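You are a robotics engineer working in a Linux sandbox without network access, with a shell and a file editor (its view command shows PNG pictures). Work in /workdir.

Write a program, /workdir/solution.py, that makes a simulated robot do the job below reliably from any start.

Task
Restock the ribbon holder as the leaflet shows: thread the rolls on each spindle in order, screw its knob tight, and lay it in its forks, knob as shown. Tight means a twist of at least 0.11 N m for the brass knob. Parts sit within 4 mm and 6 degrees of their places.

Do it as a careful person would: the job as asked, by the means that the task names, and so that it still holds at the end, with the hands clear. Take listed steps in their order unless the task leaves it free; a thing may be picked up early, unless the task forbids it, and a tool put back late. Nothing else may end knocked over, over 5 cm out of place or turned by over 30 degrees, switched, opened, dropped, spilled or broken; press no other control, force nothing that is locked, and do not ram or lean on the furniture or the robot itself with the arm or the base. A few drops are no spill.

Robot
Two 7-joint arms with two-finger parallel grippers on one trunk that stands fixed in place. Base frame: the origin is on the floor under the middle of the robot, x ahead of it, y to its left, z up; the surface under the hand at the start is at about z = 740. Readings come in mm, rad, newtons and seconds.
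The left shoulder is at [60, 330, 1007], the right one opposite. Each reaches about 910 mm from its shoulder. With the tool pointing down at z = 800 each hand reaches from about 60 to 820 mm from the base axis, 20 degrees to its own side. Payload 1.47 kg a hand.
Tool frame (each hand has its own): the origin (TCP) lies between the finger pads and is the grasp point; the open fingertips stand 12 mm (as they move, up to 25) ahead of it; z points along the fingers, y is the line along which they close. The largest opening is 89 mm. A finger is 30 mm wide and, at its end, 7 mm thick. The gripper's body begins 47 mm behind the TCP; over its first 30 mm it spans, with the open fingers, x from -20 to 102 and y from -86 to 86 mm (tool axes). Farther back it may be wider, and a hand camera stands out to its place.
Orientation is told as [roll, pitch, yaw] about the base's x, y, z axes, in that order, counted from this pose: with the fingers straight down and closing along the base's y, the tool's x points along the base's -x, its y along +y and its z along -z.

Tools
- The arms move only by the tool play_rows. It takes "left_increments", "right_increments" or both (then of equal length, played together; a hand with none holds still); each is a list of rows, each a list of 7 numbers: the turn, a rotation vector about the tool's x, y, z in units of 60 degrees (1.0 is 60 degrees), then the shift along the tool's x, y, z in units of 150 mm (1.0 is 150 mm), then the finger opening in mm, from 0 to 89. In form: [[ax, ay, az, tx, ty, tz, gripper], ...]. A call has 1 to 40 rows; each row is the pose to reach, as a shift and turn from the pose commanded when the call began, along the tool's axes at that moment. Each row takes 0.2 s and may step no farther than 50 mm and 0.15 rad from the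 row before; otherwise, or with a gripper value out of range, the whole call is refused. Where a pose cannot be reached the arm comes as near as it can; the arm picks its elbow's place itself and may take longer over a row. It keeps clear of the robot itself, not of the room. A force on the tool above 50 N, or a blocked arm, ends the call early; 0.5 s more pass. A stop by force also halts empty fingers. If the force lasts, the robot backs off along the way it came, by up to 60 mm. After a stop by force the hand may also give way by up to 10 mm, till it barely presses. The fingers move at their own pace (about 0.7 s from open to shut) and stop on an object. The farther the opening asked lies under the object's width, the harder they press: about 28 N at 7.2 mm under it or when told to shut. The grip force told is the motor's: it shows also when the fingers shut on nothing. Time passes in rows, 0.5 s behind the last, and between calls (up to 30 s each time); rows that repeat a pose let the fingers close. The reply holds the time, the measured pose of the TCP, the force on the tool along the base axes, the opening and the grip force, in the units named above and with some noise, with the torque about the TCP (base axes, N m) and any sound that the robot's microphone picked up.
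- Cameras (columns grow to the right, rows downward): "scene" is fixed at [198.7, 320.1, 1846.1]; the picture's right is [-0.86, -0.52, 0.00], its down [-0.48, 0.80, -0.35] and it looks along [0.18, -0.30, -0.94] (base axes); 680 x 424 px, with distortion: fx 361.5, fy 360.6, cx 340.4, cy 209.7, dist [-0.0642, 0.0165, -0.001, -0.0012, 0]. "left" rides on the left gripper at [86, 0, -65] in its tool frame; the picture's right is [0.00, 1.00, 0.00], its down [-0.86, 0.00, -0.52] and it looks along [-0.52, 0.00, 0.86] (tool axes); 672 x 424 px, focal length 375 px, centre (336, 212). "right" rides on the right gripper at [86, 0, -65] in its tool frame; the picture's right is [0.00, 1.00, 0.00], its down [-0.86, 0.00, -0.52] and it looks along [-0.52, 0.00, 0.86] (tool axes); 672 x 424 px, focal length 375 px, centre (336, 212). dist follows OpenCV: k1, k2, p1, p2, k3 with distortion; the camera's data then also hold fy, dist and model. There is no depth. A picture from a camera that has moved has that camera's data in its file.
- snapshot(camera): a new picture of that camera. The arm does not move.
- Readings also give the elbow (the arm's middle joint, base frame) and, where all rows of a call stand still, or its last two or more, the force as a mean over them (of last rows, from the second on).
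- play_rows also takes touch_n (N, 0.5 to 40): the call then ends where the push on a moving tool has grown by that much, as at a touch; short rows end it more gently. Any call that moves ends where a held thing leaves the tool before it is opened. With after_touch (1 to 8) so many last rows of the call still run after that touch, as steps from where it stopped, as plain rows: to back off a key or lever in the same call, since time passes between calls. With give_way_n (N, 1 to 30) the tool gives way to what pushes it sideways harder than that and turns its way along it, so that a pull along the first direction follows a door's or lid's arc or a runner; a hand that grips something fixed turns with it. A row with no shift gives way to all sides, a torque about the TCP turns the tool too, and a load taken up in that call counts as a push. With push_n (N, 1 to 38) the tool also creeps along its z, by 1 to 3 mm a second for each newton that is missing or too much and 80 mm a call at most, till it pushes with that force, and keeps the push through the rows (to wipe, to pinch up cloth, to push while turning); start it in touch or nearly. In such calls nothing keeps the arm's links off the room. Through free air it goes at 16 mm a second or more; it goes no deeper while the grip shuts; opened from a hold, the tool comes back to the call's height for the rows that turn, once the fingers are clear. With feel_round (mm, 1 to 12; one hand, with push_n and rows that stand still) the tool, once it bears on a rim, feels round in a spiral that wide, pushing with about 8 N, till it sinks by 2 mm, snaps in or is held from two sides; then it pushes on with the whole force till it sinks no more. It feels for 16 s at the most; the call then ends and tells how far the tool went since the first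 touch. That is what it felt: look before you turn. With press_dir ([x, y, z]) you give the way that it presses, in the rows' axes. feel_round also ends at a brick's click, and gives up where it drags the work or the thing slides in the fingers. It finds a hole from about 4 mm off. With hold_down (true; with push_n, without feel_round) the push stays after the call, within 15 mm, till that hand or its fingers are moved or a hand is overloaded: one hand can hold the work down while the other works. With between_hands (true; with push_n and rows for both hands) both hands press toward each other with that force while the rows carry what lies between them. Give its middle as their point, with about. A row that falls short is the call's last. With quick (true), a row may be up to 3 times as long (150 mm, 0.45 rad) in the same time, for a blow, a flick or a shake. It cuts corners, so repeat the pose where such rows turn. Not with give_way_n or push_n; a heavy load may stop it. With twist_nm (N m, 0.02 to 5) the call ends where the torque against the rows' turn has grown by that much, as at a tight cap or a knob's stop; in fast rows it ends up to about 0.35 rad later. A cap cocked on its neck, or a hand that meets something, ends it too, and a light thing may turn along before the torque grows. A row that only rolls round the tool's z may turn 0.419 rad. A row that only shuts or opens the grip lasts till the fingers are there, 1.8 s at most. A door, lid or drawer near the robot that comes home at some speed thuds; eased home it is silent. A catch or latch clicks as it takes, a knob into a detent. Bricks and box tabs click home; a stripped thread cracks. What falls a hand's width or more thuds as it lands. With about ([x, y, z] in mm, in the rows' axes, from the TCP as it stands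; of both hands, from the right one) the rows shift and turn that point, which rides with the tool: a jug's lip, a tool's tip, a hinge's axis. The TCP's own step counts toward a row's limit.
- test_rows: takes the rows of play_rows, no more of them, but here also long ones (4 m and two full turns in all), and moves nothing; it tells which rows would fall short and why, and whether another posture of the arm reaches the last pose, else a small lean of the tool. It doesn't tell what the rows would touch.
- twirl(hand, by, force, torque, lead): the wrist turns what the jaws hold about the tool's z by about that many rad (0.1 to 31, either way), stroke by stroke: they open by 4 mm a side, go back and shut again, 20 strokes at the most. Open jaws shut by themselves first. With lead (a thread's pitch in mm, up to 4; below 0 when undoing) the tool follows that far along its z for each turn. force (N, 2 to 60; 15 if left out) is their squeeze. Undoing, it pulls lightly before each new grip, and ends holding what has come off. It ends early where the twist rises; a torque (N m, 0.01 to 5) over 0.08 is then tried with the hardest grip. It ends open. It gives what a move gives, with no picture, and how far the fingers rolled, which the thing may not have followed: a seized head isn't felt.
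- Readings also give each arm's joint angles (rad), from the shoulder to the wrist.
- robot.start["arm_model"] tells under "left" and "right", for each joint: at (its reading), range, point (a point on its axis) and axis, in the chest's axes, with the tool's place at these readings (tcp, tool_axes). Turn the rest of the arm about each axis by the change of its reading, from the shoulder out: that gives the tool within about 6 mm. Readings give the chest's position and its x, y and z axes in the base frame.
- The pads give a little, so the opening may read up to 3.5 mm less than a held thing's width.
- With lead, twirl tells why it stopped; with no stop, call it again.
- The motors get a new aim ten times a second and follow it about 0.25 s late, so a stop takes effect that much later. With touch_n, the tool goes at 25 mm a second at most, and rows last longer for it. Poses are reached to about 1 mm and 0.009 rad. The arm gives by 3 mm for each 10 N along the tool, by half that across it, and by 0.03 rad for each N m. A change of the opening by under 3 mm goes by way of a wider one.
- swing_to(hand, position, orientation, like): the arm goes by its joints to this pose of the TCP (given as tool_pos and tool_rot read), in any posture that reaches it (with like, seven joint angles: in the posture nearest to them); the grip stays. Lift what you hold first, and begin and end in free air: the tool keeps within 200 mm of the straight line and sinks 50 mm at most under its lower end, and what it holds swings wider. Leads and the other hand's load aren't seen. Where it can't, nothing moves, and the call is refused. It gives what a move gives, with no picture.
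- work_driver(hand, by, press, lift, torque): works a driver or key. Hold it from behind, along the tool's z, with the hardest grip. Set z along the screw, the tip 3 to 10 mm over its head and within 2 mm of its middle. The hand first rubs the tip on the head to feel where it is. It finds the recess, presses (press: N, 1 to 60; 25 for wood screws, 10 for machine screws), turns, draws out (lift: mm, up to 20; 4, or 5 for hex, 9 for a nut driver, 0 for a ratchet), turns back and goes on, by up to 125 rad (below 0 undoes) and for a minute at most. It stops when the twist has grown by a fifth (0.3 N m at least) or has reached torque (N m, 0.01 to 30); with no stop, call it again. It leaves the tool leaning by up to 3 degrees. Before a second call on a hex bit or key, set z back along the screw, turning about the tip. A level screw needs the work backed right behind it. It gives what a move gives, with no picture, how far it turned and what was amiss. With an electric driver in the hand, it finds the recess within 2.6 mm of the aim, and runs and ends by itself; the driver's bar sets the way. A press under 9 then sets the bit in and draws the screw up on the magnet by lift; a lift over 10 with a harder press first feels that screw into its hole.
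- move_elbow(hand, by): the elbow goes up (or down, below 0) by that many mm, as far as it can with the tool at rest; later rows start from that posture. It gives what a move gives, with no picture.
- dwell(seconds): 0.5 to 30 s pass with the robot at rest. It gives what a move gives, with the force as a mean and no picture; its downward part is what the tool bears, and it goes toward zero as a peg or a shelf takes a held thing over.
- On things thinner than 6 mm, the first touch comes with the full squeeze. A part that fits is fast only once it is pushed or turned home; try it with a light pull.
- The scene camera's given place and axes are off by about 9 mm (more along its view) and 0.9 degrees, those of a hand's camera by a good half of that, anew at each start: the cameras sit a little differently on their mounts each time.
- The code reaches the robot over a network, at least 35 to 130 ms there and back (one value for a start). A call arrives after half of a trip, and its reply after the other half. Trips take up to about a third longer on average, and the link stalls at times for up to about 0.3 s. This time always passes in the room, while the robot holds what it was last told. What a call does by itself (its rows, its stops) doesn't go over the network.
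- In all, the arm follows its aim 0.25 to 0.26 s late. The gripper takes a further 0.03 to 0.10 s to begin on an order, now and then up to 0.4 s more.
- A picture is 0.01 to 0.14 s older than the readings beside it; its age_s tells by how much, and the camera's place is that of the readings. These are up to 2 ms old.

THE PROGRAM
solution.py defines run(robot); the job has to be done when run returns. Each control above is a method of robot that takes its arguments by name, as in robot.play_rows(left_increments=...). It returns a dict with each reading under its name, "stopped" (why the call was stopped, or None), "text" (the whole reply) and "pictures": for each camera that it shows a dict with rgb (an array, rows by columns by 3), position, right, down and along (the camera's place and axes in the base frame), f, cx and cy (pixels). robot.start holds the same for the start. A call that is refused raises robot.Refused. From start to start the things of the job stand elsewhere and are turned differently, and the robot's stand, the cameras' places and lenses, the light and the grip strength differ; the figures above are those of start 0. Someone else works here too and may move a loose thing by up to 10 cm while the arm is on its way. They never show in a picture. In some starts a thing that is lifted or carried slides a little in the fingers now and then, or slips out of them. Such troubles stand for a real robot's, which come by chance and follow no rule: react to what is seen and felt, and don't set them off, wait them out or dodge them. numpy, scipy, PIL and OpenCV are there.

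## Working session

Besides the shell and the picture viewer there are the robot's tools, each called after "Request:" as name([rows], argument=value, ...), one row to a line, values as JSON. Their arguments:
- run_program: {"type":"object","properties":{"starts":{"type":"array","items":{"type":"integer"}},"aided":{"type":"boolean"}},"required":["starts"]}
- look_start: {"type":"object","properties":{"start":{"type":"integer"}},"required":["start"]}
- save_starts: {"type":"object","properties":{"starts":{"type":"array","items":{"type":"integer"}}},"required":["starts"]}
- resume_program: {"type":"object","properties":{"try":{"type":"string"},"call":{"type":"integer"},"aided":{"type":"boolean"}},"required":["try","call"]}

Start 0 reads:
t: 0.0
left_tool_pos: [373.2, 118.3, 1080.3]
left_tool_rot: [0.0, 0.0, 0.0]
left_force: [-0.5, 0.9, 0.4]
left_wrist_torque: [-0.04, -0.04, -0.02]
left_finger_gap: 88.7
left_finger_force: 0.0
left_joint angles: [0.92, -0.354, -0.265, 2.058, -0.093, 1.428, -2.459]
left_elbow: [34.8, 381.2, 1298.4]
right_tool_pos: [353.9, -167.4, 1095.0]
right_tool_rot: [0.0, 0.0, 0.0]
right_force: [0.1, -0.6, -0.6]
right_wrist_torque: [-0.01, 0.02, 0.02]
right_finger_gap: 89.0
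right_finger_force: 0.0
right_joint angles: [1.105, -0.541, -0.435, 2.119, -0.22, 1.524, -2.405]
right_elbow: [31.6, -435.1, 1282.6]
chest position: [0.0, 0.1, 1007.0]
chest axes: [[1.0, 0.0, 0.0], [0.0, 1.0, 0.0], [0.0, 0.0, 1.0]]
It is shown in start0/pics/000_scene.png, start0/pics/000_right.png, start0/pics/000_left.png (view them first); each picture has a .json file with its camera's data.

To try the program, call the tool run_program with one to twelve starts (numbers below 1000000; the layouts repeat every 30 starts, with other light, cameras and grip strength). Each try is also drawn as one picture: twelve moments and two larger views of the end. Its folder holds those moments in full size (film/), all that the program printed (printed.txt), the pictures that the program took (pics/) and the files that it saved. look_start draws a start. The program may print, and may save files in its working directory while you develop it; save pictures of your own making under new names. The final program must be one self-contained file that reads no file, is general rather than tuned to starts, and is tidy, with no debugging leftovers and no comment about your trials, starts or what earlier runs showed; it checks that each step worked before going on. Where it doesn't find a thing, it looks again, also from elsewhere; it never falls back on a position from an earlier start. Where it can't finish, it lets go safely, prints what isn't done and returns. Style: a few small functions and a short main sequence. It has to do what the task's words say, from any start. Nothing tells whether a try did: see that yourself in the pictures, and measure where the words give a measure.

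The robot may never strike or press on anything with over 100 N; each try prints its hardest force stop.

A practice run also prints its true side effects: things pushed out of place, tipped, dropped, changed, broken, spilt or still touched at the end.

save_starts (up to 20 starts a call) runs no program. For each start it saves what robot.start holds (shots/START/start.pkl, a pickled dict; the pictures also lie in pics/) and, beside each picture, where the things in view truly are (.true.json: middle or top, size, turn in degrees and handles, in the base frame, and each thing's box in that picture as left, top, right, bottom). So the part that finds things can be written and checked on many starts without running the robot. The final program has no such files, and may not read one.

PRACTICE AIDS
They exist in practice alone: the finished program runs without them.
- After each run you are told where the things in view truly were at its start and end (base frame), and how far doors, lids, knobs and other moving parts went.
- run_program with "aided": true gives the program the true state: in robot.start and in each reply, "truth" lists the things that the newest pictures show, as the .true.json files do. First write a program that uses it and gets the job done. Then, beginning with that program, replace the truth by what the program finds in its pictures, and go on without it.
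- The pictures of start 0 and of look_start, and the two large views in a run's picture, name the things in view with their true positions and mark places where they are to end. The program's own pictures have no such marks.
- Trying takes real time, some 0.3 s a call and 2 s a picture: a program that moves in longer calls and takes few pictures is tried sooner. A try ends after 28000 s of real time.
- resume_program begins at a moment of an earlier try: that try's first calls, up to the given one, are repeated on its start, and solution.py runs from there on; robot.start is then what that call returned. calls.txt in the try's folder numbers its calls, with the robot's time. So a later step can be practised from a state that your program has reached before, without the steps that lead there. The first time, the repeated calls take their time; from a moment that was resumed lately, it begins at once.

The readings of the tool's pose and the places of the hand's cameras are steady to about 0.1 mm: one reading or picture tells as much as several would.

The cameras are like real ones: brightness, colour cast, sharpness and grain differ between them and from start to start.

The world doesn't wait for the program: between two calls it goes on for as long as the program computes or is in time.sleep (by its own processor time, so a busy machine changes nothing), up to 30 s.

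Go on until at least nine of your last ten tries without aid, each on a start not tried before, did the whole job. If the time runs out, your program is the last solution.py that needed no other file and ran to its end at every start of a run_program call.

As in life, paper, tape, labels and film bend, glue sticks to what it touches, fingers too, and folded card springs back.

```bash
cd /workdir; ls -laR . | head -50; cat start0/pics/*.json; nproc; free -g; python3 -c "import cv2, scipy, numpy; print(cv2.__version__, scipy.__version__, numpy.__version__)"
```

```text
.:
total 16
drwxr-xr-x  4 agent agent 4096 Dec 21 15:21 .
drwxr-xr-x 22 root  root  4096 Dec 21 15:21 ..
drwxr-xr-x  2 agent agent 4096 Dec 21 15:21 pics
drwxr-xr-x  3 agent agent 4096 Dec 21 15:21 start0

./pics:
total 8
drwxr-xr-x 2 agent agent 4096 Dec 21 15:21 .
drwxr-xr-x 4 agent agent 4096 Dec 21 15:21 ..

./start0:
total 12
drwxr-xr-x 3 agent agent 4096 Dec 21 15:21 .
drwxr-xr-x 4 agent agent 4096 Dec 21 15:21 ..
drwxr-xr-x 2 agent agent 4096 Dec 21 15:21 pics

./start0/pics:
total 1212
drwxr-xr-x 2 agent agent   4096 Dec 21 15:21 .
drwxr-xr-x 3 agent agent   4096 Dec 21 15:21 ..
-rw-r--r-- 1 agent agent    195 Jan  1  1970 000_left.json
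-rw-r--r-- 1 agent agent 415107 Jan  1  1970 000_left.png
-rw-r--r-- 1 agent agent    196 Jan  1  1970 000_right.json
-rw-r--r-- 1 agent agent 401424 Jan  1  1970 000_right.png
-rw-r--r-- 1 agent agent    276 Jan  1  1970 000_scene.json
-rw-r--r-- 1 agent agent 395000 Jan  1  1970 000_scene.png
{"position": [285.9, 118.5, 1144.5], "right": [0.0007, 1.0, -0.0001], "down": [0.8563, -0.0006, 0.5164], "along": [0.5164, -0.0004, -0.8563], "f": 374.7, "cx": 336.0, "cy": 212.0, "age_s": 0.038}{"position": [267.6, -167.9, 1159.8], "right": [0.0009, 1.0, -0.0007], "down": [0.8565, -0.0003, 0.5163], "along": [0.5163, -0.0011, -0.8565], "f": 374.7, "cx": 336.0, "cy": 212.0, "age_s": 0.047}{"position": [198.7, 320.1, 1846.1], "right": [-0.8559, -0.5171, 0.0], "down": [-0.4849, 0.8026, -0.3474], "along": [0.1797, -0.2974, -0.9377], "f": 361.5, "cx": 340.4, "cy": 209.7, "fy": 360.6, "dist": [-0.0642, 0.0165, -0.001, -0.0012, 0], "model": "radial", "age_s": 0.071}2
               total        used        free      shared  buff/cache   available
Mem:               3           0           3           0           0           3
Swap:              0           0           0
4.12.0 1.16.1 2.3.5
```

View /workdir/start0/pics/000_scene.png

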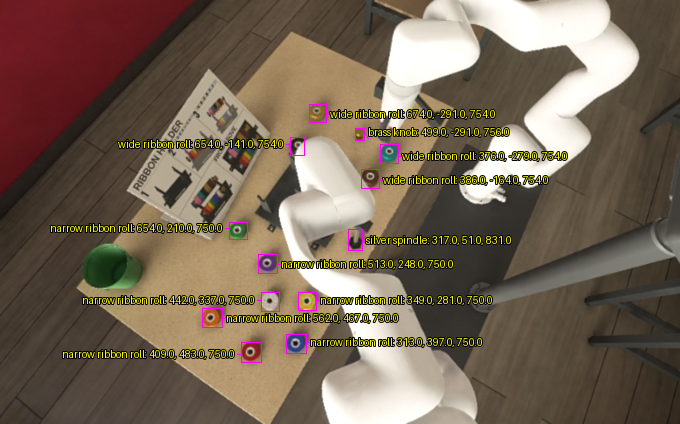

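View /workdir/start0/pics/000_right.png

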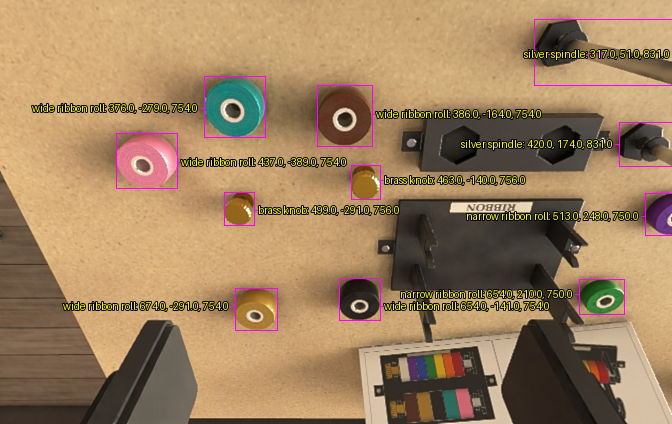

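View /workdir/start0/pics/000_left.png

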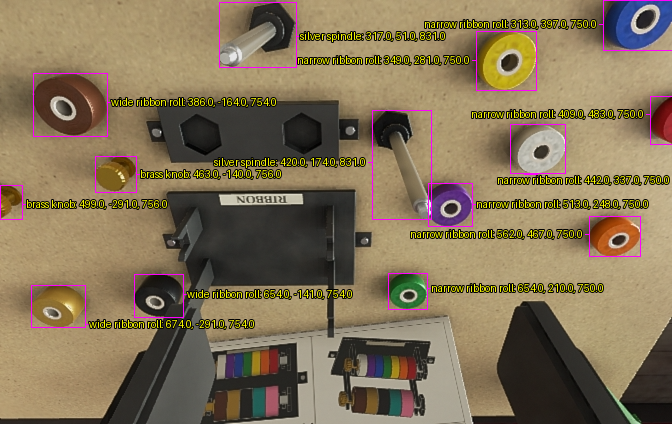

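Request:
save_starts(starts=[0,1,2,3,4,5,6,7,8,9,10,11,12,13,14,15,16,17,18,19])

```text
shots/0: start.pkl, pics/000_scene.true.json, pics/000_right.true.json, pics/000_left.true.json
shots/1: start.pkl, pics/000_scene.true.json, pics/000_right.true.json, pics/000_left.true.json
shots/2: start.pkl, pics/000_scene.true.json, pics/000_right.true.json, pics/000_left.true.json
shots/3: start.pkl, pics/000_scene.true.json, pics/000_right.true.json, pics/000_left.true.json
shots/4: start.pkl, pics/000_scene.true.json, pics/000_right.true.json, pics/000_left.true.json
shots/5: start.pkl, pics/000_scene.true.json, pics/000_right.true.json, pics/000_left.true.json
shots/6: start.pkl, pics/000_scene.true.json, pics/000_right.true.json, pics/000_left.true.json
shots/7: start.pkl, pics/000_scene.true.json, pics/000_right.true.json, pics/000_left.true.json
shots/8: start.pkl, pics/000_scene.true.json, pics/000_right.true.json, pics/000_left.true.json
shots/9: start.pkl, pics/000_scene.true.json, pics/000_right.true.json, pics/000_left.true.json
shots/10: start.pkl, pics/000_scene.true.json, pics/000_right.true.json, pics/000_left.true.json
shots/11: start.pkl, pics/000_scene.true.json, pics/000_right.true.json, pics/000_left.true.json
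shots/12: start.pkl, pics/000_scene.true.json, pics/000_right.true.json, pics/000_left.true.json
shots/13: start.pkl, pics/000_scene.true.json, pics/000_right.true.json, pics/000_left.true.json
shots/14: start.pkl, pics/000_scene.true.json, pics/000_right.true.json, pics/000_left.true.json
shots/15: start.pkl, pics/000_scene.true.json, pics/000_right.true.json, pics/000_left.true.json
shots/16: start.pkl, pics/000_scene.true.json, pics/000_right.true.json, pics/000_left.true.json
shots/17: start.pkl, pics/000_scene.true.json, pics/000_right.true.json, pics/000_left.true.json
shots/18: start.pkl, pics/000_scene.true.json, pics/000_right.true.json, pics/000_left.true.json
shots/19: start.pkl, pics/000_scene.true.json, pics/000_right.true.json, pics/000_left.true.json
```

Request:
look_start(start=1)

```text
t: 0.0
left_tool_pos: [376.6, 107.3, 1087.7]
left_tool_rot: [0.0, 0.0, 0.0]
left_force: [0.0, 0.1, -0.5]
left_wrist_torque: [-0.01, -0.02, 0.0]
left_finger_gap: 88.8
left_finger_force: 0.0
left_joint angles: [0.897, -0.318, -0.236, 2.009, -0.073, 1.443, -2.459]
left_elbow: [41.1, 368.2, 1302.3]
right_tool_pos: [399.6, -233.5, 1085.5]
right_tool_rot: [0.0, 0.0, 0.0]
right_force: [-0.3, -0.1, 0.7]
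right_wrist_torque: [0.0, -0.01, 0.01]
right_finger_gap: 88.9
right_finger_force: 0.0
right_joint angles: [1.347, -0.658, -0.749, 2.087, -0.429, 1.569, -2.428]
right_elbow: [64.4, -483.6, 1265.8]
chest position: [-0.0, -0.2, 1007.1]
chest axes: [[1.0, -0.0002, 0.0], [0.0002, 1.0, 0.0], [0.0, 0.0, 1.0]]
pictures: runs/002_start1/pics/000_scene.png, runs/002_start1/pics/000_right.png, runs/002_start1/pics/000_left.png
```

Request:
save_starts(starts=[20,21,22,23,24,25,26,27,28,29,30,31,32,33,34,35,36,37,38,39])

```text
shots/20: start.pkl, pics/000_scene.true.json, pics/000_right.true.json, pics/000_left.true.json
shots/21: start.pkl, pics/000_scene.true.json, pics/000_right.true.json, pics/000_left.true.json
shots/22: start.pkl, pics/000_scene.true.json, pics/000_right.true.json, pics/000_left.true.json
shots/23: start.pkl, pics/000_scene.true.json, pics/000_right.true.json, pics/000_left.true.json
shots/24: start.pkl, pics/000_scene.true.json, pics/000_right.true.json, pics/000_left.true.json
shots/25: start.pkl, pics/000_scene.true.json, pics/000_right.true.json, pics/000_left.true.json
shots/26: start.pkl, pics/000_scene.true.json, pics/000_right.true.json, pics/000_left.true.json
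shots/27: start.pkl, pics/000_scene.true.json, pics/000_right.true.json, pics/000_left.true.json
shots/28: start.pkl, pics/000_scene.true.json, pics/000_right.true.json, pics/000_left.true.json
shots/29: start.pkl, pics/000_scene.true.json, pics/000_right.true.json, pics/000_left.true.json
shots/30: start.pkl, pics/000_scene.true.json, pics/000_right.true.json, pics/000_left.true.json
shots/31: start.pkl, pics/000_scene.true.json, pics/000_right.true.json, pics/000_left.true.json
shots/32: start.pkl, pics/000_scene.true.json, pics/000_right.true.json, pics/000_left.true.json
shots/33: start.pkl, pics/000_scene.true.json, pics/000_right.true.json, pics/000_left.true.json
shots/34: start.pkl, pics/000_scene.true.json, pics/000_right.true.json, pics/000_left.true.json
shots/35: start.pkl, pics/000_scene.true.json, pics/000_right.true.json, pics/000_left.true.json
shots/36: start.pkl, pics/000_scene.true.json, pics/000_right.true.json, pics/000_left.true.json
shots/37: start.pkl, pics/000_scene.true.json, pics/000_right.true.json, pics/000_left.true.json
shots/38: start.pkl, pics/000_scene.true.json, pics/000_right.true.json, pics/000_left.true.json
shots/39: start.pkl, pics/000_scene.true.json, pics/000_right.true.json, pics/000_left.true.json
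```

```bash
cd /workdir; ls shots/0 shots/0/pics; cat shots/0/pics/000_scene.true.json; echo; cat shots/0/pics/000_left.true.json; python3 -c "
import pickle
s=pickle.load(open('shots/0/start.pkl','rb'))
for k,v in s.items():
    if k!='pictures': print(k, v)
print(s['pictures']['scene'].keys())
"
```

```text
shots/0:
pics
start.pkl

shots/0/pics:
000_left.json
000_left.png
000_left.true.json
000_right.json
000_right.png
000_right.true.json
000_scene.json
000_scene.png
000_scene.true.json
{"time_s": 0.0, "things": [{"name": "silver spindle", "centre": [420.0, 174.0, 831.0], "size": [40.0, 46.0, 183.0], "yaw": -72.0, "tilt": 0, "foot_top_z": [740.0, 923.0]}, {"name": "narrow ribbon roll", "centre": [409.0, 483.0, 750.0], "size": [52.0, 52.0, 20.0], "yaw": -150.0, "tilt": 0, "foot_top_z": [740.0, 760.0], "box": [241, 342, 261, 362]}, {"name": "narrow ribbon roll", "centre": [562.0, 467.0, 750.0], "size": [52.0, 52.0, 20.0], "yaw": 133.0, "tilt": 0, "foot_top_z": [740.0, 760.0], "box": [202, 308, 222, 327]}, {"name": "narrow ribbon roll", "centre": [349.0, 281.0, 750.0], "size": [52.0, 52.0, 20.0], "yaw": -5.0, "tilt": 0, "foot_top_z": [740.0, 760.0], "box": [298, 292, 316, 310]}, {"name": "narrow ribbon roll", "centre": [654.0, 210.0, 750.0], "size": [52.0, 52.0, 20.0], "yaw": 17.0, "tilt": 0, "foot_top_z": [740.0, 760.0], "box": [229, 222, 247, 239]}, {"name": "narrow ribbon roll", "centre": [313.0, 397.0, 750.0], "size": [52.0, 52.0, 20.0], "yaw": 120.0, "tilt": 0, "foot_top_z": [740.0, 760.0], "box": [286, 334, 306, 353]}, {"name": "narrow ribbon roll", "centre": [513.0, 248.0, 750.0], "size": [52.0, 52.0, 20.0], "yaw": 142.0, "tilt": 0, "foot_top_z": [740.0, 760.0], "box": [258, 254, 277, 273]}, {"name": "narrow ribbon roll", "centre": [442.0, 337.0, 750.0], "size":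 [52.0, 52.0, 20.0], "yaw": -154.0, "tilt": 0, "foot_top_z": [740.0, 760.0], "box": [261, 292, 279, 311]}, {"name": "silver spindle", "centre": [317.0, 51.0, 831.0], "size": [40.0, 46.0, 183.0], "yaw": -171.0, "tilt": 0, "foot_top_z": [740.0, 923.0], "box": [348, 229, 362, 250]}, {"name": "wide ribbon roll", "centre": [437.0, -389.0, 754.0], "size": [58.0, 58.0, 28.0], "yaw": -125.0, "tilt": 0, "foot_top_z": [740.0, 768.0]}, {"name": "wide ribbon roll", "centre": [376.0, -279.0, 754.0], "size": [58.0, 58.0, 28.0], "yaw": 11.0, "tilt": 0, "foot_top_z": [740.0, 768.0], "box": [380, 144, 398, 163]}, {"name": "wide ribbon roll", "centre": [654.0, -141.0, 754.0], "size": [58.0, 58.0, 28.0], "yaw": -142.0, "tilt": 0, "foot_top_z": [740.0, 768.0], "box": [290, 137, 304, 155]}, {"name": "wide ribbon roll", "centre": [674.0, -291.0, 754.0], "size": [58.0, 58.0, 28.0], "yaw": -149.0, "tilt": 0, "foot_top_z": [740.0, 768.0], "box": [309, 104, 326, 122]}, {"name": "wide ribbon roll", "centre": [386.0, -164.0, 754.0], "size": [58.0, 58.0, 28.0], "yaw": 8.0, "tilt": 0, "foot_top_z": [740.0, 768.0], "box": [361, 169, 379, 188]}, {"name": "brass knob", "centre": [463.0, -140.0, 756.0], "size": [32.0, 32.0, 33.0], "yaw": 121.0, "tilt": 0, "foot_top_z": [740.0, 773.0]}, {"name": "brass knob", "centre": [499.0, -291.0, 756.0], "size": [32.0, 32.0, 33.0], "yaw": 2.0, "tilt": 0, "foot_top_z": [740.0, 773.0], "box": [355, 128, 364, 140]}]}
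{"time_s": 0.0, "things": [{"name": "silver spindle", "centre": [420.0, 174.0, 831.0], "size": [40.0, 46.0, 183.0], "yaw": -72.0, "tilt": 0, "foot_top_z": [740.0, 923.0], "box": [372, 110, 431, 219]}, {"name": "narrow ribbon roll", "centre": [409.0, 483.0, 750.0], "size": [52.0, 52.0, 20.0], "yaw": -150.0, "tilt": 0, "foot_top_z": [740.0, 760.0], "box": [650, 96, 672, 144]}, {"name": "narrow ribbon roll", "centre": [562.0, 467.0, 750.0], "size": [52.0, 52.0, 20.0], "yaw": 133.0, "tilt": 0, "foot_top_z": [740.0, 760.0], "box": [589, 216, 640, 256]}, {"name": "narrow ribbon roll", "centre": [349.0, 281.0, 750.0], "size": [52.0, 52.0, 20.0], "yaw": -5.0, "tilt": 0, "foot_top_z": [740.0, 760.0], "box": [476, 31, 536, 90]}, {"name": "narrow ribbon roll", "centre": [654.0, 210.0, 750.0], "size": [52.0, 52.0, 20.0], "yaw": 17.0, "tilt": 0, "foot_top_z": [740.0, 760.0], "box": [388, 273, 427, 309]}, {"name": "narrow ribbon roll", "centre": [313.0, 397.0, 750.0], "size": [52.0, 52.0, 20.0], "yaw": 120.0, "tilt": 0, "foot_top_z": [740.0, 760.0], "box": [603, 0, 672, 50]}, {"name": "narrow ribbon roll", "centre": [513.0, 248.0, 750.0], "size": [52.0, 52.0, 20.0], "yaw": 142.0, "tilt": 0, "foot_top_z": [740.0, 760.0], "box": [428, 183, 472, 226]}, {"name": "narrow ribbon roll", "centre": [442.0, 337.0, 750.0], "size": [52.0, 52.0, 20.0], "yaw": -154.0, "tilt": 0, "foot_top_z": [740.0, 760.0], "box": [510, 124, 565, 173]}, {"name": "silver spindle", "centre": [317.0, 51.0, 831.0], "size": [40.0, 46.0, 183.0], "yaw": -171.0, "tilt": 0, "foot_top_z": [740.0, 923.0], "box": [219, 2, 296, 67]}, {"name": "wide ribbon roll", "centre": [437.0, -389.0, 754.0], "size": [58.0, 58.0, 28.0], "yaw": -125.0, "tilt": 0, "foot_top_z": [740.0, 768.0]}, {"name": "wide ribbon roll", "centre": [376.0, -279.0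, 754.0], "size": [58.0, 58.0, 28.0], "yaw": 11.0, "tilt": 0, "foot_top_z": [740.0, 768.0]}, {"name": "wide ribbon roll", "centre": [654.0, -141.0, 754.0], "size": [58.0, 58.0, 28.0], "yaw": -142.0, "tilt": 0, "foot_top_z": [740.0, 768.0], "box": [134, 274, 183, 317]}, {"name": "wide ribbon roll", "centre": [674.0, -291.0, 754.0], "size": [58.0, 58.0, 28.0], "yaw": -149.0, "tilt": 0, "foot_top_z": [740.0, 768.0], "box": [31, 285, 85, 327]}, {"name": "wide ribbon roll", "centre": [386.0, -164.0, 754.0], "size": [58.0, 58.0, 28.0], "yaw": 8.0, "tilt": 0, "foot_top_z": [740.0, 768.0], "box": [33, 73, 107, 136]}, {"name": "brass knob", "centre": [463.0, -140.0, 756.0], "size": [32.0, 32.0, 33.0], "yaw": 121.0, "tilt": 0, "foot_top_z": [740.0, 773.0], "box": [95, 156, 136, 192]}, {"name": "brass knob", "centre": [499.0, -291.0, 756.0], "size": [32.0, 32.0, 33.0], "yaw": 2.0, "tilt": 0, "foot_top_z": [740.0, 773.0], "box": [0, 185, 22, 219]}]}stopped None
text t: 0.0
left_tool_pos: [373.2, 118.3, 1080.3]
left_tool_rot: [0.0, 0.0, 0.0]
left_force: [-0.5, 0.9, 0.4]
left_wrist_torque: [-0.04, -0.04, -0.02]
left_finger_gap: 88.7
left_finger_force: 0.0
left_joint angles: [0.92, -0.354, -0.265, 2.058, -0.093, 1.428, -2.459]
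left_elbow: [34.8, 381.2, 1298.4]
right_tool_pos: [353.9, -167.4, 1095.0]
right_tool_rot: [0.0, 0.0, 0.0]
right_force: [0.1, -0.6, -0.6]
right_wrist_torque: [-0.01, 0.02, 0.02]
right_finger_gap: 89.0
right_finger_force: 0.0
right_joint angles: [1.105, -0.541, -0.435, 2.119, -0.22, 1.524, -2.405]
right_elbow: [31.6, -435.1, 1282.6]
chest position: [0.0, 0.1, 1007.0]
chest axes: [[1.0, 0.0, 0.0], [0.0, 1.0, 0.0], [0.0, 0.0, 1.0]]
t 0.0
left_tool_pos [373.2, 118.3, 1080.3]
left_tool_rot [0.0, 0.0, 0.0]
left_force [-0.5, 0.9, 0.4]
left_wrist_torque [-0.04, -0.04, -0.02]
left_finger_gap 88.7
left_finger_force 0.0
left_joint angles [0.92, -0.354, -0.265, 2.058, -0.093, 1.428, -2.459]
left_elbow [34.8, 381.2, 1298.4]
right_tool_pos [353.9, -167.4, 1095.0]
right_tool_rot [0.0, 0.0, 0.0]
right_force [0.1, -0.6, -0.6]
right_wrist_torque [-0.01, 0.02, 0.02]
right_finger_gap 89.0
right_finger_force 0.0
right_joint angles [1.105, -0.541, -0.435, 2.119, -0.22, 1.524, -2.405]
right_elbow [31.6, -435.1, 1282.6]
chest position [0.0, 0.1, 1007.0]
chest axes [[1.0, 0.0, 0.0], [0.0, 1.0, 0.0], [0.0, 0.0, 1.0]]
arm_model {'left': {'at': [0.91892, -0.3543, -0.26564, 2.05722, -0.0925, 1.42803, -2.45917], 'range': [[-3.05433, 3.05433], [-2.02458, 2.05949], [-3.05433, 3.05433], [-0.05236, 3.15905], [-3.05433, 3.05433], [-1.65806, 3.10669], [-3.05433, 3.05433]], 'point': [[60.0, 330.0, 0.0], [60.0, 330.0, 0.0], [-1.7, 410.8, 274.8], [38.1, 381.4, 292.4], [314.2, 166.2, 320.0], [314.2, 166.2, 320.0], [373.2, 118.3, 223.0]], 'axis': [[0.0, 0.0, -1.0], [0.795, 0.6067, 0.0], [0.2105, -0.2758, -0.9379], [0.6177, 0.7811, -0.0911], [-0.7682, 0.6242, 0.1424], [0.6306, 0.7761, 0.0004], [-0.0002, -0.0003, 1.0]], 'slides': [False, False, False, False, False, False, False], 'tcp': [373.3, 118.4, 73.2], 'tool_axes':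 [[-1.0, 0.0, -0.0002], [0.0, 1.0, 0.0003], [0.0002, 0.0003, -1.0]]}, 'right': {'at': [1.10497, -0.54158, -0.43476, 2.11918, -0.21939, 1.52297, -2.40471], 'range': [[-3.05433, 3.05433], [-2.02458, 2.05949], [-3.05433, 3.05433], [-0.05236, 3.15905], [-3.05433, 3.05433], [-1.65806, 3.10669], [-3.05433, 3.05433]], 'point': [[60.0, -330.0, 0.0], [60.0, -330.0, 0.0], [-7.8, -464.9, 251.1], [30.3, -438.4, 275.6], [297.6, -218.6, 334.8], [297.6, -218.6, 334.8], [353.9, -167.5, 237.8]], 'axis': [[0.0, 0.0, 1.0], [-0.8935, 0.4491, 0.0], [-0.2315, -0.4605, 0.8569], [-0.6482, 0.7299, 0.2171], [0.7397, 0.6712, -0.0478], [-0.672, 0.7406, -0.0003], [0.0001, -0.0003, -1.0]], 'slides': [False, False, False, False, False, False, False], 'tcp': [353.9, -167.6, 88.0], 'tool_axes': [[-1.0, 0.0, -0.0001], [0.0, 1.0, -0.0003], [0.0001, -0.0003, -1.0]]}}
dict_keys(['position', 'right', 'down', 'along', 'f', 'cx', 'cy', 'fy', 'dist', 'model', 'age_s', 'rgb'])
```

View /workdir/runs/002_start1/pics/000_scene.png

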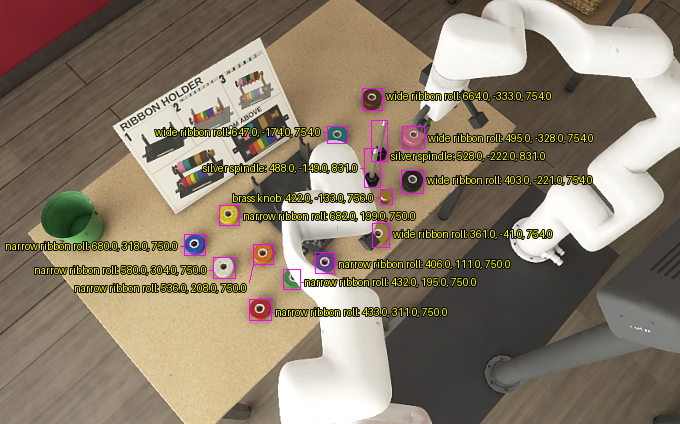

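```bash
cd /workdir; mkdir -p dev; cat > dev/mont.py <<'E'
import pickle,cv2,numpy as np,sys
def load(i): return pickle.load(open(f'/workdir/shots/{i}/start.pkl','rb'))
if __name__=='__main__':
    cam=sys.argv[1]; ids=[int(a) for a in sys.argv[3:]]
    ims=[load(i)['pictures'][cam]['rgb'][:,:,::-1].copy() for i in ids]
    for i,im in zip(ids,ims): cv2.putText(im,str(i),(5,25),0,0.9,(0,255,255),2)
    while len(ims)%3: ims.append(ims[0]*0)
    cv2.imwrite(sys.argv[2],np.vstack([np.hstack(ims[k:k+3]) for k in range(0,len(ims),3)]))
E
python3 dev/mont.py scene dev/m1.png 0 1 2 3 4 5 6 7 8; python3 dev/mont.py left dev/m2.png 0 1 2 3 4 5 6 7 8
python3 -c "
from dev.mont import *
im=load(1)['pictures']['scene']['rgb'][20:230,100:320,::-1]
cv2.imwrite('dev/z.png',cv2.resize(im,None,fx=5,fy=5,interpolation=cv2.INTER_CUBIC))"
```

```text
(no output)
```

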